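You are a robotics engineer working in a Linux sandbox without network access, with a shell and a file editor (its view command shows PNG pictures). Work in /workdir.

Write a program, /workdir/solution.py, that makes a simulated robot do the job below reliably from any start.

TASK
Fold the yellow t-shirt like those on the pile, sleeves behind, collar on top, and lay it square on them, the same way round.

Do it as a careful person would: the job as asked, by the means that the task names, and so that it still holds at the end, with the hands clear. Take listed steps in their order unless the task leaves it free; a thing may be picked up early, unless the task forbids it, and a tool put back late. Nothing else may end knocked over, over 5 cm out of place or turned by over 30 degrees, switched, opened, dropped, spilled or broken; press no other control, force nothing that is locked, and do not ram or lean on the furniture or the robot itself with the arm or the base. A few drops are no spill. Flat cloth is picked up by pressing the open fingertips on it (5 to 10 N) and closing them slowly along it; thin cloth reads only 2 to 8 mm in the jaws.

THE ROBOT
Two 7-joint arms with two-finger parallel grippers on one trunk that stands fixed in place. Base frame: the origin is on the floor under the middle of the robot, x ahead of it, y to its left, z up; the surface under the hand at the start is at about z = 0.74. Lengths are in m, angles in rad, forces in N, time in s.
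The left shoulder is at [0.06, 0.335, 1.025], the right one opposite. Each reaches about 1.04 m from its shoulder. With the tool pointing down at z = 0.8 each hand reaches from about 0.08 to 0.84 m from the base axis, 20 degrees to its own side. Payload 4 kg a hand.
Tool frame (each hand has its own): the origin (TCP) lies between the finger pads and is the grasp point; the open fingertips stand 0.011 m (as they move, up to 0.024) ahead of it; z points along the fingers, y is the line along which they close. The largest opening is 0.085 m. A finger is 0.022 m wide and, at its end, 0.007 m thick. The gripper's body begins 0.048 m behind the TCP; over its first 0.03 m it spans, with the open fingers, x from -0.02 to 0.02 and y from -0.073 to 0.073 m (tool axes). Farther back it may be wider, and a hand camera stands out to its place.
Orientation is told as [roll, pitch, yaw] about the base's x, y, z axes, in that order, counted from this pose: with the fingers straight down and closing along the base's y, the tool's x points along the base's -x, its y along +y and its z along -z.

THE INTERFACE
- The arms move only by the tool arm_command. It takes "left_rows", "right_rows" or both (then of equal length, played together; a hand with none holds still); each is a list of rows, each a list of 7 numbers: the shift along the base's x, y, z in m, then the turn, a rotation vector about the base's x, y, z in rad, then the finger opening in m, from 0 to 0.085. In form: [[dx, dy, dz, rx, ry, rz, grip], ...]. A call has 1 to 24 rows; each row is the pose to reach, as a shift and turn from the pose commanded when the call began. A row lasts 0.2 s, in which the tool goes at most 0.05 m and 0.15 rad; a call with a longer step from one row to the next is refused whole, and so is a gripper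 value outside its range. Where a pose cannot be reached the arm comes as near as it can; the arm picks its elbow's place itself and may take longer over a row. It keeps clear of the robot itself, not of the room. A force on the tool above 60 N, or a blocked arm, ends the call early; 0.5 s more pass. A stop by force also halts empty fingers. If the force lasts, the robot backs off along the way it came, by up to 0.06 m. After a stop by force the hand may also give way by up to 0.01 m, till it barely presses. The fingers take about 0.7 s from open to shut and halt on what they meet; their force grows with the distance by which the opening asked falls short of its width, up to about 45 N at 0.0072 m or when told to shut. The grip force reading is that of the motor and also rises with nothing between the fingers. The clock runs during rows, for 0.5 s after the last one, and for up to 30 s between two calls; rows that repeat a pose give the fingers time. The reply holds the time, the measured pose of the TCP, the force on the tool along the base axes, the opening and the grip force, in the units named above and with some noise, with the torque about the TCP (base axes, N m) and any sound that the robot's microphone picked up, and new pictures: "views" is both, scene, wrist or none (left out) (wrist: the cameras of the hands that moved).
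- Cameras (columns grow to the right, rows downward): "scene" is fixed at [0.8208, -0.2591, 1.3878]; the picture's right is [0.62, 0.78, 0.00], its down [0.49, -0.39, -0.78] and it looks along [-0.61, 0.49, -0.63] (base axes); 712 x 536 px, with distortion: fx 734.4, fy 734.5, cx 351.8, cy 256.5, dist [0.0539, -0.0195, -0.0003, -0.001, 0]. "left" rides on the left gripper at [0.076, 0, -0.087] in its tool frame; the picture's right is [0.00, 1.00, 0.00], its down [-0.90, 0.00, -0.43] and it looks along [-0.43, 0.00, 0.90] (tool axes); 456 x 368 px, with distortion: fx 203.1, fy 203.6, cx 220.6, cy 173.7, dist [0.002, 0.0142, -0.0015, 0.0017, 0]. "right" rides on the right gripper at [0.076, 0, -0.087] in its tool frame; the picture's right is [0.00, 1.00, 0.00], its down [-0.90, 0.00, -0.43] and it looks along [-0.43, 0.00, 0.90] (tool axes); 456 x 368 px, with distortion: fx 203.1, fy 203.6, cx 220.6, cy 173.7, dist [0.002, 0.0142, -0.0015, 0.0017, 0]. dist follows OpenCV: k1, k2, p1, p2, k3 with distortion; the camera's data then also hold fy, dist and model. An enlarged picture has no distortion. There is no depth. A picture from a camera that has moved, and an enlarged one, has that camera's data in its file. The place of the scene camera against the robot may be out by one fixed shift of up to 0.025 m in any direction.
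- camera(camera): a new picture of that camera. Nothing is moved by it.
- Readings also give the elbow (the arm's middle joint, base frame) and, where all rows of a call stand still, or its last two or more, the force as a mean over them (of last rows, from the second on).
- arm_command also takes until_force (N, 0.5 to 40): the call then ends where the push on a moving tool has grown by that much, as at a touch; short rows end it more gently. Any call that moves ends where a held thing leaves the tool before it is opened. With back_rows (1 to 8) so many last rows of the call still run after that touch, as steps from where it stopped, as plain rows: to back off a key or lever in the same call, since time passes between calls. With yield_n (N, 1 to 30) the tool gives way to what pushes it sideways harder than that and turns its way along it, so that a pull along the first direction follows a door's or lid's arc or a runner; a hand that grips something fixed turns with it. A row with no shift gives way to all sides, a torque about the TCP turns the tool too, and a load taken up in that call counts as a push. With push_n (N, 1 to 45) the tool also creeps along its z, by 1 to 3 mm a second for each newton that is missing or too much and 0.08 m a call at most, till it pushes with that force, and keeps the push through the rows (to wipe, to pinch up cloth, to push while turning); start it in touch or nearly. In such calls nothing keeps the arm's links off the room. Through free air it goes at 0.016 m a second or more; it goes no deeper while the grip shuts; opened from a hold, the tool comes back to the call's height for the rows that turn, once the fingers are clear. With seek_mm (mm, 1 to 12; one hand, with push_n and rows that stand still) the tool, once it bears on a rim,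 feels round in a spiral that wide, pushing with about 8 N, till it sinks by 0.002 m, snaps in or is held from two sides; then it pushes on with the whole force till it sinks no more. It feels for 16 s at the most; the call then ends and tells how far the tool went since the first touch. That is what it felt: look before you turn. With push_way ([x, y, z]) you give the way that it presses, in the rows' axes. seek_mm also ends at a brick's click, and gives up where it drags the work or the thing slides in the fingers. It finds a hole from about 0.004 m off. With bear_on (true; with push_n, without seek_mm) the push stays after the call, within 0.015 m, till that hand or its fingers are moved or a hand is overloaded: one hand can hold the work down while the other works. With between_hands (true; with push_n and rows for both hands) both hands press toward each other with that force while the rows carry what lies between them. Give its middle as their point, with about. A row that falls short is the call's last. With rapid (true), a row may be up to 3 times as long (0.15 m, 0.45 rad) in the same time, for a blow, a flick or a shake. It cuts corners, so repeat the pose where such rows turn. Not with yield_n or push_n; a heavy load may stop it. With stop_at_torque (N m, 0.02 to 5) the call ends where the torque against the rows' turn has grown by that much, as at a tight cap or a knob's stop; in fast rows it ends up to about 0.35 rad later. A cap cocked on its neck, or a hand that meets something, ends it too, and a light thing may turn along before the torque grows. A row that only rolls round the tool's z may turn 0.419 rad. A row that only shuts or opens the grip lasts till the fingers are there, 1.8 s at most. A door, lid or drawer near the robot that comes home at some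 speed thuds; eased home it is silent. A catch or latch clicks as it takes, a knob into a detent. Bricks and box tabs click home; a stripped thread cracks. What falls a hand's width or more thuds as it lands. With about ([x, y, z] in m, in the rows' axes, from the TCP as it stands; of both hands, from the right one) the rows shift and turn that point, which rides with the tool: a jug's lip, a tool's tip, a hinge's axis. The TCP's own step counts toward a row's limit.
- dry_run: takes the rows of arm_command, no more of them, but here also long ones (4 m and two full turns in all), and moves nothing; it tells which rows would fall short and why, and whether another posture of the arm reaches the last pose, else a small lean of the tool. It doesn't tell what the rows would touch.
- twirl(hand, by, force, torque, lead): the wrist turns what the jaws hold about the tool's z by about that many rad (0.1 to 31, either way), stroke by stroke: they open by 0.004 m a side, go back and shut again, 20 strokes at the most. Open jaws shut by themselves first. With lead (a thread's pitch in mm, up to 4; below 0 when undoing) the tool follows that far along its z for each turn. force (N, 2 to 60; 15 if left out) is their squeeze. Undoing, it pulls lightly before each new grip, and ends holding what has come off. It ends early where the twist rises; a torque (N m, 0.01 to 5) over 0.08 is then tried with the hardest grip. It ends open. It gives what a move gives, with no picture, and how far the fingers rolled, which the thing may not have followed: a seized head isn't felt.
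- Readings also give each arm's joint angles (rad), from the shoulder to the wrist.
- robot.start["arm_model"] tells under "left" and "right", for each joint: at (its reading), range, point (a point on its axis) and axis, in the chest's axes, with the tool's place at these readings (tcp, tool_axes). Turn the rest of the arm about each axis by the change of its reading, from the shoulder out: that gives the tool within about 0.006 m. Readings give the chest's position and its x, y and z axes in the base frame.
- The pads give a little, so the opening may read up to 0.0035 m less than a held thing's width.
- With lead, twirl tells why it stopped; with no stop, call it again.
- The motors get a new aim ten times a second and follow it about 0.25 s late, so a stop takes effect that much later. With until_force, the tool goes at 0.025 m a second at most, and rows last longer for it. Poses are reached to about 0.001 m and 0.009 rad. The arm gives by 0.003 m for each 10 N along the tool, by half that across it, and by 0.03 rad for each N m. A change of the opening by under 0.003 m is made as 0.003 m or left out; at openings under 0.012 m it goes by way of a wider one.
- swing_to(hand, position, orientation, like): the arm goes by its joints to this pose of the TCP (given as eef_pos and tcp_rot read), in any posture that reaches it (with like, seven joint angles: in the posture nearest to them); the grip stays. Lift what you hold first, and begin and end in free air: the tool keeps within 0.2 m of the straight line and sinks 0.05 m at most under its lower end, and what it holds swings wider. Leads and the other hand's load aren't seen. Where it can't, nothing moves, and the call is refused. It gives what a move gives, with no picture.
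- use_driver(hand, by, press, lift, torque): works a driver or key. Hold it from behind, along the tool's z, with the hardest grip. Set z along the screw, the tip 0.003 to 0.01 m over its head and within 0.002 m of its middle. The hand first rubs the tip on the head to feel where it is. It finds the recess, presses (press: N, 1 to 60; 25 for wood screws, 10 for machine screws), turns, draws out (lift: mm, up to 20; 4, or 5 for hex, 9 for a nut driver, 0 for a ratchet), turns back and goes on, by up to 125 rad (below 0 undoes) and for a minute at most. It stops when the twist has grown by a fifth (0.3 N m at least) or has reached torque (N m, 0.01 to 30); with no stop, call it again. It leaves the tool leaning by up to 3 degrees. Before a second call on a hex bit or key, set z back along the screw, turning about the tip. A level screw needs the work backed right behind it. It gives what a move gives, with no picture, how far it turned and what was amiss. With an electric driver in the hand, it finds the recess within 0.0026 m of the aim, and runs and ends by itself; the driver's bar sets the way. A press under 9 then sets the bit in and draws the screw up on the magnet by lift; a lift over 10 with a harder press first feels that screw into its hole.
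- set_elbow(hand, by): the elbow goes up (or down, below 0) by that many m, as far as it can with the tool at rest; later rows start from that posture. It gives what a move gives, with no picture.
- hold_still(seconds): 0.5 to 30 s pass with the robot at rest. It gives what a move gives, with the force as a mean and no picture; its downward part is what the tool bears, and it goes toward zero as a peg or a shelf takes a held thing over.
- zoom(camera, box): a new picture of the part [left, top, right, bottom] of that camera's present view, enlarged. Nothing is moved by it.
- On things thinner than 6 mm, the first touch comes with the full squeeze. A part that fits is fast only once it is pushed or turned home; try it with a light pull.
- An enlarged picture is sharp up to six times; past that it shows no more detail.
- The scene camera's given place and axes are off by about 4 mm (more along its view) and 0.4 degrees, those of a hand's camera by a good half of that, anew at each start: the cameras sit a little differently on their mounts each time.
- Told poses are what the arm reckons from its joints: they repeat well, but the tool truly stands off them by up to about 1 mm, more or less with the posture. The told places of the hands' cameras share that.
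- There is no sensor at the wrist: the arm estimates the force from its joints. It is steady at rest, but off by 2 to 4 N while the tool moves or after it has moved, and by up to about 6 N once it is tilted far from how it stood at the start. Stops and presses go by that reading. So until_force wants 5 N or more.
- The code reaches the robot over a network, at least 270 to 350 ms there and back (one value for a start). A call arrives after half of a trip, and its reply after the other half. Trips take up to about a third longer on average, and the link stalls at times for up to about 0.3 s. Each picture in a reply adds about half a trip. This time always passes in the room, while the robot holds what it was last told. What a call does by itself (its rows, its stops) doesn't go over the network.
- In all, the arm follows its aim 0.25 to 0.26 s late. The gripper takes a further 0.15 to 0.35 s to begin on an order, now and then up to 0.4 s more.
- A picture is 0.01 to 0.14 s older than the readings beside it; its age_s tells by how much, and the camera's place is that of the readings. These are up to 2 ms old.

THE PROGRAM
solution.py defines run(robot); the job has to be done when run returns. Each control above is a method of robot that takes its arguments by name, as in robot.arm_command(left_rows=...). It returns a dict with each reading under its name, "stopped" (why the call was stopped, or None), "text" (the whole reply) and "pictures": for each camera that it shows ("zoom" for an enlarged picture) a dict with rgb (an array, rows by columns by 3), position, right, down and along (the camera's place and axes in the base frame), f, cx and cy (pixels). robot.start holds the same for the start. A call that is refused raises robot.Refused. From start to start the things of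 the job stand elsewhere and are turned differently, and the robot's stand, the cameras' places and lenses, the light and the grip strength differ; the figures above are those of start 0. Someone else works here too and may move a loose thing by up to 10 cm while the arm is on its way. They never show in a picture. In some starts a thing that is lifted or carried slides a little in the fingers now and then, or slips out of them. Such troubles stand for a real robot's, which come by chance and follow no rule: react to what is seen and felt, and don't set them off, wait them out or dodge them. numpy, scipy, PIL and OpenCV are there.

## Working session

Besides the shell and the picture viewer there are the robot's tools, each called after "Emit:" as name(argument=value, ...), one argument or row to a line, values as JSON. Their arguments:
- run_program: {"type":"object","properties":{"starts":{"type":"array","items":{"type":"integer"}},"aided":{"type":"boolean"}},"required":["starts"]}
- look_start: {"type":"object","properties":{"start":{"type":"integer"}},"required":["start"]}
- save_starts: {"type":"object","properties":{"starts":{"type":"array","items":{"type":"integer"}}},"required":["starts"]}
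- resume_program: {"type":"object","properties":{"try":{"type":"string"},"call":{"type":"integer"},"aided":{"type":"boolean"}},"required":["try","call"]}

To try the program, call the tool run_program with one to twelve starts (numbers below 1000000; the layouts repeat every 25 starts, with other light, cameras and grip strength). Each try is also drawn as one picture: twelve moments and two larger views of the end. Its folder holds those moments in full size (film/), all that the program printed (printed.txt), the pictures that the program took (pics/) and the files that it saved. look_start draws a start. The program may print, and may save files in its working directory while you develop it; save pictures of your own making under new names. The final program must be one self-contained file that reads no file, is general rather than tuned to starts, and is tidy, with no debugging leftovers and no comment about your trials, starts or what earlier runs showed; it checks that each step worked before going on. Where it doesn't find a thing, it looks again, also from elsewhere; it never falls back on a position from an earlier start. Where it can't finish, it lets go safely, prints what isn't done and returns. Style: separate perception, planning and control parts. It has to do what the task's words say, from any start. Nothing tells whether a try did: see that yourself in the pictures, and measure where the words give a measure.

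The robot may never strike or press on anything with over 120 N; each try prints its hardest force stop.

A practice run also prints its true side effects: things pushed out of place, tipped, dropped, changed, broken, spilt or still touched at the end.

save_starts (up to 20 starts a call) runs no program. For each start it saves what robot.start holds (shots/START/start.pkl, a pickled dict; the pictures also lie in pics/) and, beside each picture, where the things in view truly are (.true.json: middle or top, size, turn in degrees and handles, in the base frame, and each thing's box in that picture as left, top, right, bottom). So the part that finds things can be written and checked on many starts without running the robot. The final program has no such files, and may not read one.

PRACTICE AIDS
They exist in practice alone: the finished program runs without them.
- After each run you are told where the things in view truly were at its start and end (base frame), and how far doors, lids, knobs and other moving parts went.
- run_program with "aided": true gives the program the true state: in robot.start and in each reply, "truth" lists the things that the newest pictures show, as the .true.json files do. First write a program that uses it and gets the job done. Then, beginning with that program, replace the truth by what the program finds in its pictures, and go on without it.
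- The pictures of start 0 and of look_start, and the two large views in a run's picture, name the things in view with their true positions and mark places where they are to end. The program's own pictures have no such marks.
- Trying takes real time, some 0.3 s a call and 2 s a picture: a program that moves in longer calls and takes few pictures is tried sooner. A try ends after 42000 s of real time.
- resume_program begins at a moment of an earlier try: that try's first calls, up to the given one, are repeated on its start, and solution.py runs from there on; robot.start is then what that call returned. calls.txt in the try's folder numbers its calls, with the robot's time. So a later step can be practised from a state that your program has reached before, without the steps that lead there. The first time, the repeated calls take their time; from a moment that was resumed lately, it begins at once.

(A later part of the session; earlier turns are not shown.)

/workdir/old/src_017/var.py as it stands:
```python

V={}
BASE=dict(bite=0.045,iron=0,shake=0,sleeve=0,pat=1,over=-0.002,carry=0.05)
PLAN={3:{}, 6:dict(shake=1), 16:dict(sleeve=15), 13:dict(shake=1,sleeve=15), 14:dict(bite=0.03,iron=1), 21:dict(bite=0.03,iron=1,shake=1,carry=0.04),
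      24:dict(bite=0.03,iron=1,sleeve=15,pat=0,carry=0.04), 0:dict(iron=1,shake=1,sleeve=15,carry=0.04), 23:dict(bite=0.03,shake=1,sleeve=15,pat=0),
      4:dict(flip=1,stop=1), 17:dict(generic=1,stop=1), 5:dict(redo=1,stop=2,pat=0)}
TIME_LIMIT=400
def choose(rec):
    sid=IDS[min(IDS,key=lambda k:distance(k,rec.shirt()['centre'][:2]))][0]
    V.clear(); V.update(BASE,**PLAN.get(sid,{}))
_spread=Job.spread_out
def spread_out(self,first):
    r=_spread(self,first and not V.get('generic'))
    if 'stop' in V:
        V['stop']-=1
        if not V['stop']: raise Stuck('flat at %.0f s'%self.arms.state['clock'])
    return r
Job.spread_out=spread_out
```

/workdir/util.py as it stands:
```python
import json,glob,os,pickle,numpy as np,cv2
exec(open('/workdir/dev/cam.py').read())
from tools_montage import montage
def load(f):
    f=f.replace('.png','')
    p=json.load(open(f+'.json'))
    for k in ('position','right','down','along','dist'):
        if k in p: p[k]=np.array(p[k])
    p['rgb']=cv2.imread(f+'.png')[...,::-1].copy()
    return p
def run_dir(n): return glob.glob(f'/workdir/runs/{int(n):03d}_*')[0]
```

```bash
cd /workdir; cat src/e_job.py
```

```text
class Job:
    """The steps of the job, each checked by a look before the next one."""

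    def __init__(self, robot):
        self.arms = Arms(robot)
        self.site = Site(0.0, 0.3, 0.83)
        self.table = self.pile = self.home = self.outline = self.pictures = None
        self.top = TABLE_Z + 0.04
        self.doubted = self.laid = False
        self.undone = 'the shirt is not spread out'

    # ---- looking

    def parked(self, hand):
        return {hand: viewing(hand, [0.42, SIDE[hand] * max(0.35, SIDE[hand] * self.site.y + 0.42)], 1.15)}

    def survey(self):
        """Find the table, the pile and the loose shirt."""
        pictures = []
        for x, left, right in ((0.5, 0.25, -0.4), (0.42, 0.0, -0.65), (0.6, 0.5, -0.15)):
            views = {'left': viewing('left', [x, left], tilt=15), 'right': viewing('right', [x, right], tilt=15)}
            for hand in HANDS if self.arms.pose('right')[1] < left - 0.45 else HANDS[::-1]:
                self.arms.swing(hand, views[hand])
            pictures += [self.arms.photo(hand) for hand in HANDS]
            self.table = find_table(pictures)
            patches = sorted(outlines(cloth_mask(pictures, TABLE_Z + 0.025)), key=lambda patch: -fit_box(patch, (1, 0)).fill)
            if self.table and len(patches) > 1:
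                for k, patch in enumerate(patches):
                    if self.find_pile(fit_box(patch, (1, 0))):
                        self.outline = max(patches[:k] + patches[k + 1:], key=area)
                        self.site = work_site(self.table, self.pile.frame)
                        self.arms.farthest = self.table.front + TABLE_DEPTH - 0.03
                        note('table', self.table, self.site)
                        return
        raise Stuck('the pile and the shirt were not found')

    def find_pile(self, box):
        """Whether a patch is the pile: square, with a collar on top. If so, note which way it lies and feel its height."""
        self.pile = box
        outline, box, close_up = self.look_at_pile()
        boxes = [fit_box(outline, axis) for axis in (box.frame.axis, box.frame.left, -box.frame.axis, -box.frame.left)]
        clarity = [find_collar(close_up, self.level(), far_edge(box)).clarity for box in boxes]
        self.pile = boxes[int(np.argmax(clarity))]
        note('pile', np.array(clarity), self.pile.frame.origin, self.pile.frame.heading, *self.pile[1:])
        if max(clarity) < 1.6 or self.pile.fill < 0.8:
            return False
        self.top = self.feel_top()
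        return True

    def feel_top(self):
        middle = self.pile.frame.origin
        return TABLE_Z + 0.002 + self.arms.touch('right', pinching('right', middle, TABLE_Z, bearing('right', middle)), 0.09, 5)

    def level(self):
        """The height at which the pile shows its outline."""
        return self.top + (0.014 if self.laid else -0.004)

    def look_at_pile(self):
        """Look at the pile with the right hand's camera; gives its outline, its box and a close picture."""
        note('stage', 'pile')
        frame, z = self.pile.frame, self.level()
        out = direction(0.5 * bearing('right', frame.origin))
        for height in (1.12, 1.25):
            self.arms.go({**self.parked('left'), 'right': viewing('right', frame.origin - 0.08 * out, height, 24, heading(out))})
            picture = self.arms.photo('right')
            patches = [patch for patch in outlines(cloth_mask([picture], z)) if distance(centre(patch), frame.origin) < 0.2]
            if patches:
                outline = min(patches, key=lambda patch: distance(centre(patch), frame.origin))
                box = fit_box(outline, frame.axis)
                if distance(box.frame.origin, frame.origin) < 0.04 or height > 1.2:
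                    return outline, box, self.arms.close_up('right', picture, [at(xy, z) for xy in corners(box.frame, 0.27, 0.27)])
                frame = box.frame
        raise Stuck('the pile is not in sight')

    def locate_pile(self):
        self.pile = self.pile._replace(frame=self.look_at_pile()[1].frame)

    def seek(self, middle, z=TABLE_Z + 0.005):
        """Look for the shirt beside the pile with both hands' cameras, around a point and then from farther apart."""
        x, y = middle
        for apart in (0.17, 0.36):
            self.arms.go({hand: viewing(hand, [np.clip(x - 0.07, 0.42, 0.62), y + SIDE[hand] * apart]) for hand in HANDS})
            self.pictures = {hand: self.arms.photo(hand) for hand in HANDS}
            note('zoom')
            off_pile = (abs(self.pile.frame.local(GRID)) > (self.pile.length / 2 + 0.03, self.pile.width / 2 + 0.03)).any(-1)
            patches = outlines(cloth_mask(self.pictures.values(), z) & off_pile)
            if patches:
                self.outline = max(patches, key=area)
                return True
        return False

    def look(self, middle=None, z=TABLE_Z + 0.005):
        """Take the shirt's outline anew, around where it was unless told otherwise."""
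        if self.arms.state['clock'] > TIME_LIMIT:
            raise Stuck('the tries are used up')
        if not self.seek(centre(self.outline) if middle is None else middle, z):
            raise Stuck('the shirt is not in sight')

    def collar_at(self, edge, z):
        """The front neckline at an edge of the shirt, from close pictures at the place of the last look."""
        region = [at(xy, z) for xy in corners(Frame(edge.point(-0.05, 0), edge.axis), 0.18, 0.24)]
        collar = max((find_collar(self.arms.close_up(hand, picture, region), z, edge) for hand, picture in self.pictures.items()),
                     key=lambda collar: collar.clarity)
        note('collar', collar.clarity, edge.local(collar.point))
        return collar

    # ---- taking hold

    def hover(self, grips, height=0.10, in_turn=False):
        """Bring the hands over their grips; gives their pictures."""
        note('stage', 'hover')
        note('grips', *grips.values())
        for hands in [[hand] for hand in grips] if in_turn else [grips]:
            self.arms.move({hand: raised(hand, grips[hand], height) for hand in hands})
        return {hand: self.arms.photo(hand) for hand in grips}

    def pinch(self, grips, least=2.5):
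        if self.arms.pinch(grips, centre(self.outline), least):
            return True
        self.arms.let_go(grips)
        return False

    def take(self, grips, least=2.5, in_turn=False):
        """Pinch the shirt if it still lies as it was seen; False, with the hands empty, if it is not held."""
        pictures = self.hover(grips, in_turn=in_turn)
        self.doubted = not self.doubted and any(has_moved(pictures[hand], self.outline, fingertips(grips[hand])[:2]) for hand in grips)
        return not self.doubted and self.pinch(grips, least)

    def take_side(self, shirt, same, grips):
        """Take a side of the shirt, for which the other hand reaches across behind the hand of that side."""
        other = OTHER[same]
        self.arms.move({other: holding(other, shirt.frame.point(0.13, SIDE[other] * 0.12), 0.92, SIDE[same] * 40, 27, 0.022)})
        return self.take(grips, in_turn=True)

    def uncross(self, shirt, hand):
        self.arms.move({hand: holding(hand, shirt.frame.point(0.12, SIDE[hand] * 0.2), 0.95, 0, 20, 0.05)})

    def set_down(self):
        """Lay whatever the hands still hold on the work site, and open them."""
        hands = self.arms.shut()
        holders = [hand for hand in hands if self.arms.holds(hand)]
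        if hands:
            height = max(1.1, *(self.arms.pose(hand)[2] for hand in hands))
            high, low = abreast([self.site.near + 0.25, self.site.y], 0.12, height), abreast([self.site.near + 0.1, self.site.y], 0.12, 0.79)
            self.arms.move({hand: raised(hand, self.arms.pose(hand), height - self.arms.pose(hand)[2]) for hand in hands}, high)
            self.arms.move({hand: low[hand] for hand in holders or hands})
            self.arms.let_go(hands)

    # ---- spreading out

    def hang_out(self):
        """Lift the shirt by one pinch, from the table or off the pile, shake its folds out and trail it down across the site."""
        site = self.site
        note('stage', 'heap')
        if not self.laid and self.seek([site.near + 0.2, site.y]):
            hand, grip = outer_grip(self.outline)
        elif self.laid or self.feel_top() > self.top + 0.005:
            self.outline = corners(self.pile.frame, self.pile.length, self.pile.width)
            shoulder = self.pile.frame.point(0.055, -0.055)
            hand, grip = 'right', pinching('right', shoulder, self.top + 0.016, bearing('right', shoulder), 0, 0.045)
        else:
            raise Stuck('the shirt is not in sight')
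        self.laid = False
        self.arms.go(self.parked(OTHER[hand]))
        self.hover({hand: grip})
        if not self.pinch({hand: grip}):
            raise Spoiled('the shirt could not be taken')
        self.arms.carry({hand: moved(hand, grip, [0, 0, 0.45], 0.0)}, {hand: holding(hand, [site.near + 0.3, site.y - SIDE[hand] * 0.1], 1.33, 0, 20)})
        self.arms.shake()
        self.arms.carry({hand: holding(hand, [site.near + 0.05, site.y + SIDE[hand] * 0.22], 0.77, 0)})
        self.arms.let_go([hand])

    def open_out(self, ways):
        """Take the shirt's ends in two directions, stretch it between them and trail it down toward the robot."""
        arms, site = self.arms, self.site
        grips = {hand: end_grip(hand, self.outline, ways[hand]) for hand in HANDS}
        for hand, picture in self.hover(grips, 0.13).items():
            edge = np.vstack([np.zeros((0, 2)), *outlines(cloth_mask([picture], TABLE_Z + 0.005), 0.002)])
            edge = edge[np.linalg.norm(edge - tip(self.outline, ways[hand], 0), axis=1) < 0.035]
            if len(edge) < 10:
                return False
            grips[hand] = end_grip(hand, edge, ways[hand])
        if not self.pinch(grips):
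            return False
        top = [site.near + 0.40, site.y]
        middle = (np.mean([grip[:2] for grip in grips.values()], axis=0) + top) / 2
        arms.carry({hand: shifted(grip, [0, 0, 0.06], 0.0) for hand, grip in grips.items()},
                   {hand: holding(hand, middle + [0, 0.145 * side], 1.0, 35 * side) for hand, side in SIDE.items()},
                   abreast(top, 0.14, 1.26, 15))
        half = arms.pull_taut(top, 1.26, 0.26)
        arms.carry(abreast(top, half, 1.15, 9), abreast([site.near + 0.04, site.y], half, 0.78), abreast([site.near, site.y], half - 0.012, 0.765))
        arms.let_go(HANDS)
        return True

    def spread_by_hem(self, hem):
        """Let the shirt hang from the corners of its hem and trail it down, collar first, away from the robot."""
        arms, site = self.arms, self.site
        grips = hem_grips(hem)
        if not self.take(grips):
            return False
        top = [0.50, site.y]
        arms.carry({hand: shifted(grip, [0, -0.015 * SIDE[hand], 0.06], 0.0) for hand, grip in grips.items()},
                   abreast(top, distance(hem.left, hem.right) / 2 - 0.045, 1.27, 15))
        half = arms.pull_taut(top, 1.27, HEM_WIDTH / 2 + 0.02)
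        start = site.hem - SHIRT_LENGTH - (0.025 if site.hem < 0.86 else 0.07)
        arms.carry(abreast([start, site.y], half, 1.25, 15), abreast([start + 0.16, site.y], half, 1.10, 6),
                   abreast([site.hem - 0.07, site.y], half, 0.795), {**abreast([site.hem - 0.015, site.y], half, 0.752), 'step': 0.03})
        arms.let_go(HANDS, (0.02, 0))
        return True

    def turn_over(self, shirt):
        plan = plan_turning_over(shirt, self.site)
        if self.take_side(shirt, 'left', plan.grips):
            self.arms.carry(*plan.path)
            self.arms.let_go(HANDS, (0, -0.02))
        self.uncross(shirt, 'right')

    def spread_out(self, middle, slant):
        """Bring the shirt to lie flat on its front with the hem away from the robot, by its ends and its hem in turn."""
        site = self.site
        for _ in range(3):
            note('stage', 'heap')
            self.look(middle)
            if self.open_out(end_ways(self.outline, slant)):
                break
        by_hem = 0
        for k in range(8):
            note('stage', 'spread' if by_hem else 'opened')
            self.look([site.hem - 0.25 if by_hem else site.near + 0.2, site.y])
            hem = find_hem(self.outline)
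            shirt = hem and measure_shirt(self.outline, -hem.inward)
            note('shirt', *((hem.flaw, shirt.frame.heading, shirt.length, shirt.width, area(self.outline), lies_flat(shirt)) if hem else ()))
            if hem and lies_flat(shirt) and abs(shirt.frame.heading) < 12 and abs(shirt.frame.origin[1] - site.y) < 0.06:
                if self.collar_at(Frame(shirt.frame.origin, -shirt.frame.axis), TABLE_Z + 0.005).clarity < 1.0 and not V.pop('flip', 0):
                    return shirt
                self.turn_over(shirt)
                by_hem = 0
            elif hem and by_hem < (2 if hem.flaw < 0.022 else 1):
                by_hem += self.spread_by_hem(hem)
            elif area(self.outline) < 0.6 * SHIRT_LENGTH * HEM_WIDTH:
                break
            elif self.open_out({hand: direction(115 * SIDE[hand]) for hand in HANDS}):
                by_hem = 0
        raise Spoiled('the shirt does not lie flat')

    # ---- folding

    def pat(self, hands, points, z):
        """Press puffed cloth down at some points with the flat of the fingers."""
        last = None
        for xy in points:
            hand, pose = patting(hands, xy, z)
            note('pat', hand, pose)
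            if hand:
                if hand != last:
                    self.arms.go(self.parked(OTHER[hand]))
                self.arms.touch(hand, pose, 0.05, 8)
                hands, last = [hand], hand

    def fold_side(self, shirt, same):
        """Fold one side, with its sleeve, onto the back; gives the shirt with its frame on the middle of the strip to be."""
        side, half = SIDE[same], self.pile.width / 2
        for _ in range(3):
            plan = plan_side_fold(shirt, same, half)
            if plan.grips and self.take_side(shirt, same, plan.grips):
                self.arms.deliver(*plan.path)
                self.arms.smooth_open(plan.spots, TABLE_Z + 0.003, 0.06)
            self.uncross(shirt, OTHER[same])
            note('stage', 'side' if same == 'left' else 'strip')
            self.look()
            shirt = recentred(measure_shirt(self.outline, shirt.frame.axis), half)
            offsets = flanks(shirt, side) - half
            note('flanks', offsets, shirt.length, shirt.width)
            if offsets.min() < -0.04 or shirt.length < SHIRT_LENGTH - 0.04:
                break
            if offsets.max() < 0.035:
                return shirt
        raise Spoiled(f'the {same} side is not folded straight')

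    def fold_in_half(self, strip):
        """Flatten the sleeves and fold the collar end over onto the hem; gives the folded shirt's box."""
        self.pat(HANDS, [strip.frame.point(0.13, v) for v in (0.045, -0.045)], TABLE_Z + 0.004)
        for _ in range(3):
            note('stage', 'strip2')
            self.look()
            strip = measure_shirt(self.outline, strip.frame.axis)
            plan = plan_half_fold(strip)
            if self.take(plan.grips):
                break
        else:
            raise Spoiled('the shoulders could not be taken')
        self.arms.deliver(*plan.path)
        self.arms.let_go(HANDS, 0.05 * strip.frame.axis, 0.0)
        note('stage', 'folded')
        self.look(strip.frame.point(0.7 * strip.length, 0), TABLE_Z + 0.01)
        packet = fit_box(self.outline, strip.frame.axis)
        self.check(self.outline, packet, self.collar_at(far_edge(packet), TABLE_Z + 0.015))
        return packet

    def check(self, outline, box, collar):
        fault = fault_of(outline, box, collar, self.pile)
        if fault:
            raise Spoiled(fault)

    # ---- laying on the pile

    def slide_pile(self, target, near_enough):
        """Push the pile along the table, looking after each push, until it is near enough to a target."""
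        for _ in range(4):
            push = distance(target, self.pile.frame.origin) > near_enough and next_push(self.pile, target)
            if not push:
                break
            note('push', push[0][2]['right'], push[1].frame.origin - self.pile.frame.origin)
            ways, self.pile = push
            self.arms.move({'right': raised('right', ways[0]['right'], 0.13)})
            self.arms.move(*ways)
            self.arms.move({'right': raised('right', self.arms.pose('right'), 0.15)})
            self.locate_pile()

    def bring_pile_in_reach(self):
        self.locate_pile()
        if not in_reach(self.pile.frame, 0.015):
            self.home = self.pile.frame.origin if self.home is None else self.home
            place = place_in_reach(self.pile, self.table, self.outline)
            if place is not None:
                self.slide_pile(place, 0.02)
        if not in_reach(self.pile.frame, 0.04):
            raise Stuck('the pile cannot be brought within reach of both hands')

    def put_pile_back(self):
        if self.home is not None:
            self.slide_pile(self.home, 0.025)

    def check_pile(self):
        outline, box, close_up = self.look_at_pile()
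        collar = find_collar(close_up, self.level(), far_edge(box))
        note('laid', self.pile.frame.local(box.frame.origin), box.frame.heading - self.pile.frame.heading, overhang(outline, self.pile))
        self.check(outline, box, collar)

    def lay(self, packet):
        """Carry the folded shirt onto the pile, pat it down and put the pile back."""
        for _ in range(3):
            self.bring_pile_in_reach()
            plan = plan_laying(self.outline, packet, self.pile, self.top)
            if self.take(plan.grips, 4.5):
                break
            self.look(z=TABLE_Z + 0.01)
            packet = fit_box(self.outline, packet.frame.axis)
        else:
            raise Spoiled('the folded shirt could not be taken')
        frame = self.pile.frame
        self.arms.deliver(*plan.path)
        if V['release']:
            z0, z1, opening, length, angle = V['release']
            self.arms.stroke_open(plan.spots, {hand: length * direction(frame.heading + angle * SIDE[hand]) for hand in HANDS}, self.top + z0, self.top + z1, opening)
        else:
            self.arms.smooth_open(plan.spots, self.top + 0.003, V['carry'] + 0.015)
        self.laid = True
        note('rename', 'laid')
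        self.check_pile()
        if V.pop('redo', 0):
            raise Spoiled('test')
        self.pat(['right'], [frame.point(-0.02, v) for v in (0.045, -0.045)], self.top + 0.006)
        note('rename', 'back')
        self.put_pile_back()
        note('rename', 'patted')
        self.check_pile()

    # ---- the whole job

    def attempt(self, first):
        self.undone = 'the shirt is not spread out'
        if not first:
            self.set_down()
            self.hang_out()
            self.put_pile_back()
        shirt = self.spread_out(None, -33) if first else self.spread_out([self.site.near + 0.2, self.site.y], 0)
        self.undone = 'the shirt is not folded'
        for hand in HANDS:
            shirt = self.fold_side(shirt, hand)
        packet = self.fold_in_half(shirt)
        self.undone = 'the folded shirt does not lie neatly on the pile'
        self.lay(packet)

    def run(self):
        self.survey()
        for k in range(6):
            try:
                return self.attempt(k == 0 and not V.get('generic'))
            except Spoiled as reason:
                print(f'Attempt {k + 1} failed: {reason}.')
                if self.arms.state['clock'] > TIME_LIMIT - 40:
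                    break
        raise Stuck('the tries are used up')

    def give_up(self):
        """Let go, and put the pile back where it stood."""
        self.set_down()
        with suppress(Stuck):
            self.put_pile_back()


def run(robot):
    job = Job(robot)
    try:
        job.run()
    except (Stuck, robot.Refused) as reason:
        print(f'Not done: {job.undone}, as {reason}.')
        job.give_up()
    job.arms.go({**job.parked('left'), **job.parked('right')})
```

```bash
cd /workdir; cat dev/var.py dev/rec.py dev/ids.py; cat mock.py
```

```text
V={}
BASE=dict(carry=0.05,deep=0.003,slack=0.006,release=None)
PLAN={0:dict(release=(0.003,0.012,0.05,0.05,45)), 8:dict(release=(0.012,0.012,0.035,0.045,45)), 21:dict(release=(0.016,0.016,0.035,0.045,45)),
      23:dict(release=(0.003,0.008,0.05,0.05,45)), 24:dict(release=(0.012,0.012,0.035,0.045,20)), 13:dict(release=(0.012,0.012,0.035,0.045,45),deep=0.007),
      10:dict(deep=0.007), 14:dict(release=(0.003,0.016,0.05,0.05,30),deep=0), 4:dict(release=(0.008,0.008,0.035,0.04,45)),
      5:dict(redo=1), 17:dict(generic=1,stop=1), 2:dict(flip=1,stop=1)}
TIME_LIMIT=345
def choose(rec):
    sid=IDS[min(IDS,key=lambda k:distance(k,rec.shirt()['centre'][:2]))][0]
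    V.clear(); V.update(BASE,**PLAN.get(sid,{}))
_spread=Job.spread_out
def spread_out(self,*a):
    r=_spread(self,*a)
    if 'stop' in V:
        V['stop']-=1
        if not V['stop']: raise Stuck('flat at %.0f s'%self.arms.state['clock'])
    return r
Job.spread_out=spread_out

# ---- practice harness (not part of the final program)
import time as _time, pickle as _pickle, traceback as _tb
LAST={}; SHOW=True
class Recorder:
    def __init__(s,robot):
        s._r=robot; s.start=robot.start; s.Refused=robot.Refused; s.t0=_time.time(); s.n=0; s.calls=[]
        s.f=open('log.txt','w'); s.truth=robot.start.get('truth'); s.clock=0; s.stage='survey'
    def note(s,*a):
        if a[0]=='zoom':
            s.zoom(camera='left', box=[150, 5, 410, 215]); s.zoom(camera='right', box=[30, 5, 290, 215]); return
        if a[0]=='rename': s.rename=a[1]; return
        if a[0]=='stage':
            if a[1]=='pile' and getattr(s,'__dict__').get('rename'): a=('stage',s.rename)
            s.stage=a[1]
        if a[0] in('fault','laid','packet','empty','flanks') and SHOW: print(' '.join(str(np.round(x,3).tolist()) if isinstance(x,(np.ndarray,float)) else str(x) for x in a) if a[0]!='flanks' else f'fl {a[1].min():.3f} {a[1].max():.3f}',end='; ')
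        LAST[a[0]]=a[1:]
        s.f.write('## '+' '.join(str(np.round(x,3).tolist()) if isinstance(x,(np.ndarray,float)) else str(x) for x in a)+'\n'); s.f.flush()
    def shirt(s):
        return next((t for t in s.truth or [] if t['name']=='yellow t-shirt'),None)
    def __getattr__(s,name):
        def call(**k):
            r=getattr(s._r,name)(**k); s.n+=1
            if r.get('truth') and any(t['name']=='yellow t-shirt' for t in r['truth']): s.truth=r['truth']
            s.clock=r.get('clock',s.clock)
            s.calls.append((name,k,{a:b for a,b in r.items() if a!='pictures'},_time.time()-s.t0,s.stage))
            o={a:(len(b) if a.endswith('rows') else b) for a,b in k.items() if a!='views'}
            s.f.write(f"{s.n} [{_time.time()-s.t0:.0f}s {r.get('clock')}] {name} {o}\n")
            if name not in ('camera','zoom','dry_run'):
                for h in ('left','right'):
                    s.f.write(f"   {h[0]} {r[h+'_eef_pos']} {np.round(np.degrees(r[h+'_tcp_rot'])).astype(int).tolist()} F{r[h+'_wrist_force']} o{r[h+'_opening']} {r[h+'_gripper_force']} q{np.round(r[h+'_joint angles'],1).tolist()}\n")
            if name not in ('camera','zoom'):
                for l in r['text'].split('\n'):
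                    if not l.startswith(('left_','right_','clock','chest')) and 'joints allow' not in l: s.f.write('   ! '+l+'\n')
            t=s.shirt()
            if t and name=='camera': s.f.write(f"   T {t.get('own_corners')} n{t.get('neck')} open{t.get('lies_open')} top{t.get('top_z')}\n")
            s.f.flush()
            return r
        return call
_run=run
def run(robot):
    global note
    rec=Recorder(robot); note=rec.note
    try: choose(rec); _run(rec)
    except Exception:
        rec.f.write(_tb.format_exc()); print(_tb.format_exc()[-400:])
    rec.f.close(); _pickle.dump(rec.calls,open('calls.pkl','wb'))
IDS={(0.563, 0.125): (0, 0.272, 0.436), (0.523, -0.071): (1, 0.288, 0.188), (0.474, -0.135): (2, 0.188, 0.238), (0.527, -0.245): (3, 0.284, 0.094), (0.604, 0.136): (4, 0.384, 0.436), (0.567, 0.45): (5, 0.368, 0.734), (0.621, -0.036): (6, 0.386, 0.34), (0.398, -0.117): (7, 0.234, 0.19), (0.43, 0.047): (8, 0.18, 0.336), (0.532, -0.112): (9, 0.276, 0.19), (0.46, -0.139): (10, 0.184, 0.24), (0.485, -0.164): (11, 0.24, 0.188), (0.608, -0.041): (12, 0.388, 0.34), (0.473, -0.043): (13, 0.186, 0.242), (0.45, 0.037): (14, 0.162, 0.336), (0.412, -0.17): (15, 0.224, 0.188), (0.562, -0.183): (16, 0.336, 0.194), (0.479, 0.072): (17, 0.24, 0.392), (0.621, -0.224): (18, 0.334, 0.142), (0.544, -0.084): (19, 0.282, 0.288), (0.483, -0.147): (20, 0.234, 0.234), (0.494, 0.033): (21, 0.234, 0.392), (0.598, -0.093): (22, 0.346, 0.288), (0.516, -0.032): (23, 0.28, 0.34), (0.623, 0.055): (24, 0.384, 0.338)}
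"""Kinematics-free stand-in for the robot: checks row limits; cameras draw ideal stage outlines."""
import pickle,json,sys,numpy as np,copy,cv2,os
from scipy.spatial.transform import Rotation as Rot
import solution as S
D=np.diag([-1.,1,-1])
BODY=[(.02,.02),(0,.055),(.04,.155),(.10,.243),(.2,.2),(.19,.172),(.48,.175)]
def sym(h): return np.array(h+[(u,-v) for u,v in h[::-1]])
class Mock:
    class Refused(Exception): pass
    def __init__(s,i):
        st=pickle.load(open(f'/workdir/shots/{i}/start.pkl','rb'))
        if 'pictures' not in st: st['pictures']={c:st.pop(c) for c in ('scene','left','right')}
        st['truth']=json.load(open(f'/workdir/shots/{i}/pics/000_left.true.json'))['things']
        s.start=st; s.st=copy.copy(st); s.i=i; s.shuts=0
        (s.heap,(_,s.front,s.left)),=[(k,v) for k,v in S.IDS.items() if v[0]==i]
        s.pile=PILES.get(i,(0.55,s.left-0.85,10)); s.last=None; s.pile0=s.pile
    def arm_command(s,left_rows=None,right_rows=None,views='none',rapid=False,until_force=None,**o):
        st=copy.copy(s.st); n=0
        if S.LAST.get('push') is not None: s.pile=(*(np.array(s.pile[:2])+S.LAST.pop('push')[1]),s.pile[2])
        for h,rows in (('left',left_rows),('right',right_rows)):
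            if not rows: continue
            r=np.array([[0]*7]+rows); n=len(rows); assert n<=24
            k=3 if rapid else 1
            assert np.linalg.norm(np.diff(r[:,:3],axis=0),axis=1).max()<=0.05*k+1e-9,'step'
            Q=Rot.from_rotvec(r[:,3:6]); assert (Q[1:]*Q[:-1].inv()).magnitude().max()<=(0.15*k if r[:,:5].any() else 0.419)+1e-9,'turn'
            assert r[:,6].min()>=0 and r[:,6].max()<=0.085
            if until_force: r=r*(0.3 if left_rows and right_rows else 0.545)
            st[h+'_eef_pos']=np.round(np.array(st[h+'_eef_pos'])+r[-1,:3],4).tolist()
            st[h+'_tcp_rot']=(Q[-1]*Rot.from_euler('xyz',st[h+'_tcp_rot'])).as_euler('xyz').tolist()
            st[h+'_opening']=max(r[-1,6],0.004); st[h+'_wrist_force']=[0,0,8.0*(st[h+'_eef_pos'][2]<0.82)]
        st['clock']=round(st['clock']+0.2*n+0.9,1); st['text']=''; st['stopped']=None; s.st=st; return st
    def swing_to(s,hand,position,orientation,like=None):
        st=copy.copy(s.st); st[hand+'_eef_pos']=np.round(position,3).tolist(); st[hand+'_tcp_rot']=orientation; st['text']=''; s.st=st; return st
    def hold_still(s,seconds): return s.st
    def dry_run(s,**k): return {**s.st,"text":""}
    def shape(s):
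        stage=S.note.__self__.stage
        y=float(np.clip(0,max(s.pile0[1]+0.42,s.left-0.5),s.left-0.28)); xh=np.clip(0.83,s.front+0.52,s.front+0.64)
        if stage=='opened' and s.st['clock']>150: stage='spread'
        if stage in('survey','heap'): return np.array([[.11*np.cos(a)+.03*np.sin(a),.12*np.sin(a)] for a in np.arange(0,6.28,.3)])+s.heap
        if stage=='hover': return s.prev
        if stage=='opened': return sym([(0,.2),(.12,.175),(.33,.175)])+[max(s.front,.235)+.05,y]
        if stage=='spread': return sym(BODY)+[xh-.48,y]
        if stage=='side': return np.vstack([[(.02,.02),(0,.055),(.025,.105),(.48,.105)],sym(BODY)[len(BODY):]])+[xh-.48,y]
        if stage.startswith('strip'): return sym([(.02,.02),(0,.055),(.025,.105),(.48,.105)])+[xh-.48,y]
        if stage=='pile' and s.st['clock']<60: return s.prev
        if stage in('folded','swept','pile','pushed'): return sym([(0,.105),(.23,.105)])+[xh-.23,y]
        return np.zeros((3,2))
    def camera(s,camera):
        if camera=='scene': return s.st
        p=dict(s.start['pictures'][camera]); R=Rot.from_euler('xyz',s.st[camera+'_tcp_rot']).as_matrix()@D
        p.update(position=np.array(s.st[camera+'_eef_pos'])+R@[.076,0,-.087],right=R@[0,1,0],down=R@[-.902,0,-.431],along=R@[-.431,0,.902]); p.pop('dist',0)
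        im=np.full((368,456,3),140,'u1'); F=S.Frame(s.pile[:2],S.direction(s.pile[2]))
        s.prev=s.shape()
        for poly,z,c in ((np.array([[s.front,s.left],[s.front+.7,s.left],[s.front+.7,s.left-1.2],[s.front,s.left-1.2]]),.74,(90,120,170)),(s.shape(),.745,(220,190,40)),(np.array([F.point(a*.115,b*.105) for a,b in((1,1),(1,-1),(-1,-1),(-1,1))]),.777,(220,190,40))):
            u,v,_=S.project(p,np.c_[poly,np.full(len(poly),z)]); cv2.fillPoly(im,[np.clip(np.c_[u,v],-9e3,9e3).astype('i4')],c)
        def U(F,z):
            t=np.linspace(-1,1,30); P=np.array([[*F.point(-0.07+0.06*abs(a)**2.2,0.058*a),z] for a in t]); u,v,_=S.project(p,P)
            cv2.polylines(im,[np.clip(np.c_[u,v]*16,-9e4,9e4).astype('i4')],False,(150,130,20),1,cv2.LINE_AA,4)
        U(S.Frame(F.point(.115,0),F.axis),.777)
        if len(s.prev)==4 and abs(np.ptp(s.prev[:,0])-.23)<.01: U(S.Frame([s.prev[:,0].max(),s.prev[:,1].mean()],[1,0]),.755)
        im=np.clip(im+np.random.normal(0,3,im.shape[:2])[...,None],0,255).astype('u1')
        p['rgb']=im; s.last=p; return {**s.st,'pictures':{camera:p}}
    def zoom(s,camera,box): return {**s.st,'pictures':{'zoom':s.camera(camera)['pictures'][camera]}}
PILES={8:(.39,-.535,5),21:(.39,-.58,-3),0:(.51,-.395,21),1:(.52,-.7,2),2:(.43,-.615,-15),3:(.497,-.83,-10),5:(.68,-.14,-7),6:(.64,-.655,2),7:(.54,-.655,13),9:(.49,-.725,-2),10:(.417,-.588,30),11:(.46,-.655,10),12:(.68,-.57,-4),13:(.52,-.745,29),15:(.527,-.616,15),16:(.66,-.67,-30),18:(.625,-.685,26),19:(.555,-.69,28),20:(.565,-.583,-10),22:(.656,-.55,3),23:(.592,-.526,26),24:(.57,-.505,0)}
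if __name__=='__main__':
    os.chdir('/workdir/tmp')
    for i in sys.argv[1:]:
        m=Mock(int(i)); S.run(m); print(' clock',m.st['clock']); os.system(f'cp log.txt mock{i}.txt')
```

```bash
cd /workdir; ls runs; ls runs/019; cat sv.py; cat sf.py; cat hf.py; cat lg.py
```

```text
003_start0
004_start0
005_start0
005_start1
005_start10
005_start13
005_start14
005_start17
005_start19
005_start21
005_start23
005_start7
005_start8
005_start9
006_start0
006_start1
006_start13
006_start14
006_start16
006_start17
006_start19
006_start21
006_start23
006_start24
006_start4
006_start8
007_start1
007_start11
007_start13
007_start18
007_start2
007_start3
007_start4
007_start5
007_start6
007_start7
007_start8
007_start9
008_start1
008_start12
008_start13
008_start16
008_start18
008_start19
008_start2
008_start3
008_start5
008_start6
008_start7
008_start9
009_start0
009_start1
009_start10
009_start12
009_start13
009_start19
009_start2
009_start23
009_start24
009_start3
009_start4
009_start9
010_start12
010_start13
010_start16
010_start3
010_start6
010_start9
011_start100
011_start103
011_start105
011_start106
011_start108
011_start110
011_start113
011_start116
011_start118
011_start121
011_start123
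011_start124
012_start100
013_start0
013_start10
013_start13
013_start16
013_start19
013_start21
013_start23
013_start24
013_start3
013_start5
013_start6
013_start8
014_start0
014_start10
014_start13
014_start16
014_start3
014_start5
014_start6
015_start200
015_start203
015_start205
015_start206
015_start208
015_start210
015_start213
015_start216
015_start219
015_start221
015_start223
015_start224
016_start12
016_start13
016_start14
016_start16
016_start17
016_start18
016_start21
016_start24
016_start3
016_start4
016_start5
016_start6
017_start300
017_start303
017_start304
017_start305
017_start306
017_start313
017_start314
017_start316
017_start317
017_start321
017_start323
017_start324
018_start0
018_start1
018_start2
018_start3
018_start4
018_start5
018_start6
018_start7
019_start400
019_start402
019_start404
019_start405
019_start408
019_start410
019_start413
019_start414
019_start417
019_start421
019_start423
019_start424
"""sv.py run stages(comma) [starts] [--res r] [--cols n]: top views of the looks of those stages"""
import sys,re
from util import *
def looks(d):
    calls=pickle.load(open(d+'/calls.pkl','rb'))
    fs=sorted(glob.glob(d+'/pics/*.png')); fs=[f for f in fs if not os.path.basename(f).startswith('000')]
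    fs=fs[-sum(c[0] in('camera','zoom') for c in calls):]
    out=[];k=0;prev=False
    for c in calls:
        pic=c[0] in('camera','zoom')
        if pic:
            f=fs[k];k+=1
            if not prev or out[-1][0]!=c[4]: out.append([c[4],[]])
            out[-1][1].append(f)
        prev=pic
    return out
def yel(rgb):
    rgb=rgb.astype('f4'); return (np.minimum(rgb[..., 0], rgb[..., 1]) - rgb[..., 2]) / (rgb.max(-1) + 10)>0.25
def merged(files,x0,x1,y0,y1,res,z):
    im=None
    for f in files:
        p=load(f); o=ortho(p,x0,x1,y0,y1,res,z)
        if im is None: im=o
        else:
            m=cv2.erode((o.max(-1)>70).astype('u1'),np.ones((5,5)))>0; im[m]=o[m]
    return im[...,::-1].copy()
def tile(stage,files,res,half=None):
    files=[f for f in files if 'scene' not in f]
    raw=[f for f in files if 'zoom' not in f]; zo=[f for f in files if 'zoom' in f]
    z=0.785 if len(raw)==1 else 0.746
    p=[load(f) for f in raw]; c=np.mean([q['position'] for q in p],0)[:2]
    m=yel(merged(raw,c[0]-0.4,c[0]+0.4,c[1]-0.3,c[1]+0.3,0.004,z)[...,::-1]).astype('u1')
    n,l,st,cen=cv2.connectedComponentsWithStats(m)
    if n>1:
        k=1+np.argmax(st[1:,4]); c=np.array([c[0]+0.4-(st[k,1]+st[k,3]/2)*0.004,c[1]+0.3-(st[k,0]+st[k,2]/2)*0.004])
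    h=half or (0.27 if stage.split()[0] in('opened','spread','side','strip','heap') else 0.19)
    return merged(raw[::-1]+zo[::-1],c[0]-h,c[0]+h,c[1]-h,c[1]+h,2*h/res,z)
if __name__=='__main__':
    a=sys.argv[1:]; opt=lambda k,v:(lambda i:(a.pop(i),float(a.pop(i)))[1])(a.index(k)) if k in a else v
    px=opt('--px',300); cols=int(opt('--cols',6)); half=opt('--half',None)
    ims=[];lab=[]
    for d in sorted(glob.glob(f'runs/{int(a[0]):03d}_*'),key=lambda d:(a.index(d.split('start')[1],2) if d.split('start')[1] in a[2:] else int(d.split('start')[1]))):
        s=d.split('start')[1]
        if len(a)>2 and s not in a[2:]: continue
        for stage,files in looks(d):
            if any(re.fullmatch(w,stage) for w in a[1].split(',')) and any('scene' not in f for f in files):
                ims.append(tile(stage,files,px,half)); lab.append(f'{s} {stage}')
    montage(ims,min(cols,len(ims)),'tmp/a.png',1.0,lab)
"""side fold: the sleeve end of the flat shirt with the grips drawn, and the strip after it"""
from sv import *
import solution as S, sys, ast
ims=[];lab=[]
for a in sys.argv[1:]:
    d=glob.glob(f'runs/*_start{a}')[-1]
    L=looks(d); k=max(i for i,l in enumerate(L[:[l[0] for l in L].index('side')]) if l[0]=='spread')
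    t=open(d+'/log.txt').read(); t=t[t[:t.index('## stage side')].rindex('## stage spread'):]
    G=[np.array(ast.literal_eval('['+l[9:].replace('] [','],[')+']'))[-1] for l in t.split('\n') if l.startswith('## grips')][:2]
    m=np.mean([S.fingertips(g)[:2] for g in G],0); r=0.001
    for kk in (k,[l[0] for l in L].index('strip')):
        F=L[kk][1][:4]
        im=merged(F[:2][::-1]+F[2:][::-1],m[0]-.17,m[0]+.11,m[1]-(.26 if kk==k else .14),m[1]+(.26 if kk==k else .14),r,.746)
        P=lambda p:(int((m[1]+.26-p[1])/r),int((m[0]+.11-p[0])/r))
        if kk==k:
          for g in G:
            w=S.direction(g[3]); n=S.across(w); c=S.fingertips(g)[:2]
            for s in(-1,1): cv2.line(im,P(c+s*n*g[6]/2-w*.008),P(c+s*n*g[6]/2+w*.008),(0,0,255),2)
          first=im
    ims.append(np.hstack([first[:279],im[:279]])[:,:798]); lab.append(a)
montage(ims,2,'tmp/a.png',1.0,lab)
"""half fold: hover pictures with the grips drawn"""
from sv import *
import solution as S, sys, ast
ims=[];lab=[]
for a in sys.argv[1:]:
    d=glob.glob(f'runs/*_start{a}')[-1]
    L=looks(d); k=max(i for i,l in enumerate(L) if l[0]=='strip2')
    raw=[load(f) for f in L[k][1] if 'zoom' not in f and 'scene' not in f]
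    c=np.mean([q['position'] for q in raw],0)[:2]
    o=min(S.outlines(S.cloth_mask(raw,.745)),key=lambda o:S.distance(S.centre(o),c))
    t=open(d+'/log.txt').read(); t=t[t.rindex('## stage strip2'):]
    l=next(l for l in t.split('\n') if l.startswith('## grips')); G=np.array(ast.literal_eval('['+l[9:].replace('] [','],[')+']'))
    m=G[:,:2].mean(0)+[.07,0]; h=.14; px=420; r=2*h/px
    im=merged(L[k][1][:2][::-1]+L[k][1][2:][::-1],m[0]-h,m[0]+h,m[1]-h,m[1]+h,r,.746)
    P=lambda p:(int((m[1]+h-p[1])/r),int((m[0]+h-p[0])/r))
    for p in o[::3]: cv2.circle(im,P(p),1,(255,0,0),-1)
    for g in G:
        w=S.direction(g[3]); n=S.across(w)
        for s in(-1,1): cv2.line(im,P(g[:2]+s*n*g[6]/2-w*.011),P(g[:2]+s*n*g[6]/2+w*.011),(0,0,255),2)
    ims.append(im); lab.append(a)
montage(ims,4,'tmp/a.png',1.0,lab)
"""lg.py run start [from-stage] [n]: compact log"""
import sys,re
t=open(f'runs/{int(sys.argv[1]):03d}_start{sys.argv[2]}/log.txt').read()
if len(sys.argv)>3: t=t[t.index('## stage '+sys.argv[3]):]
out=[];last={}
for l in t.split('\n'):
    if re.match(r'\d+ \[.*(camera|zoom)',l) or l.startswith('   T') or not l.strip(' !'): continue
    m=re.match(r'(\d+) \[(\d+)s (\S+)\] (\w+) (.*)',l)
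    if m: hands=[h for h in 'lr' if {'l':'left','r':'right'}[h] in m[5]]; out.append(f"{m[1]} t{m[3]} "+(m[4] if m[4]!='arm_command' else 'n'+re.search(r': (\d+)',m[5])[1])); continue
    m=re.match(r'   ([lr]) \[(.*?)\] \[(.*?)\] F\[(.*?)\] o(\S+) (\S+) q(.*)',l)
    if m:
        if m[1] in hands:
            p=[round(float(x),3) for x in m[2].split(',')]; r=[int(x) for x in m[3].split(',')]
            out[-1]+=f" {m[1].upper()}{p[0]},{p[1]},{p[2]} {(r[2]+360)%360-180}/{r[1]} F{','.join(str(round(float(x))) for x in m[4].split(','))} o{float(m[5])*1000:.1f}"+(' q'+m[7].replace(' ','') if 'q' in sys.argv[5:] else '')
        continue
    out.append(l.strip()[:230].replace('np.float64',''))
print('\n'.join(out[:int(sys.argv[4]) if len(sys.argv)>4 else 999]))ls: cannot access 'runs/019': No such file or directory
```

```bash
cd /workdir; python sv.py 019 'spread,strip,strip2,folded,laid' 400 404 408 413 414 421 423 424 --px 240 --cols 5 2>&1 | tail -3
```

```text
(no output)
```

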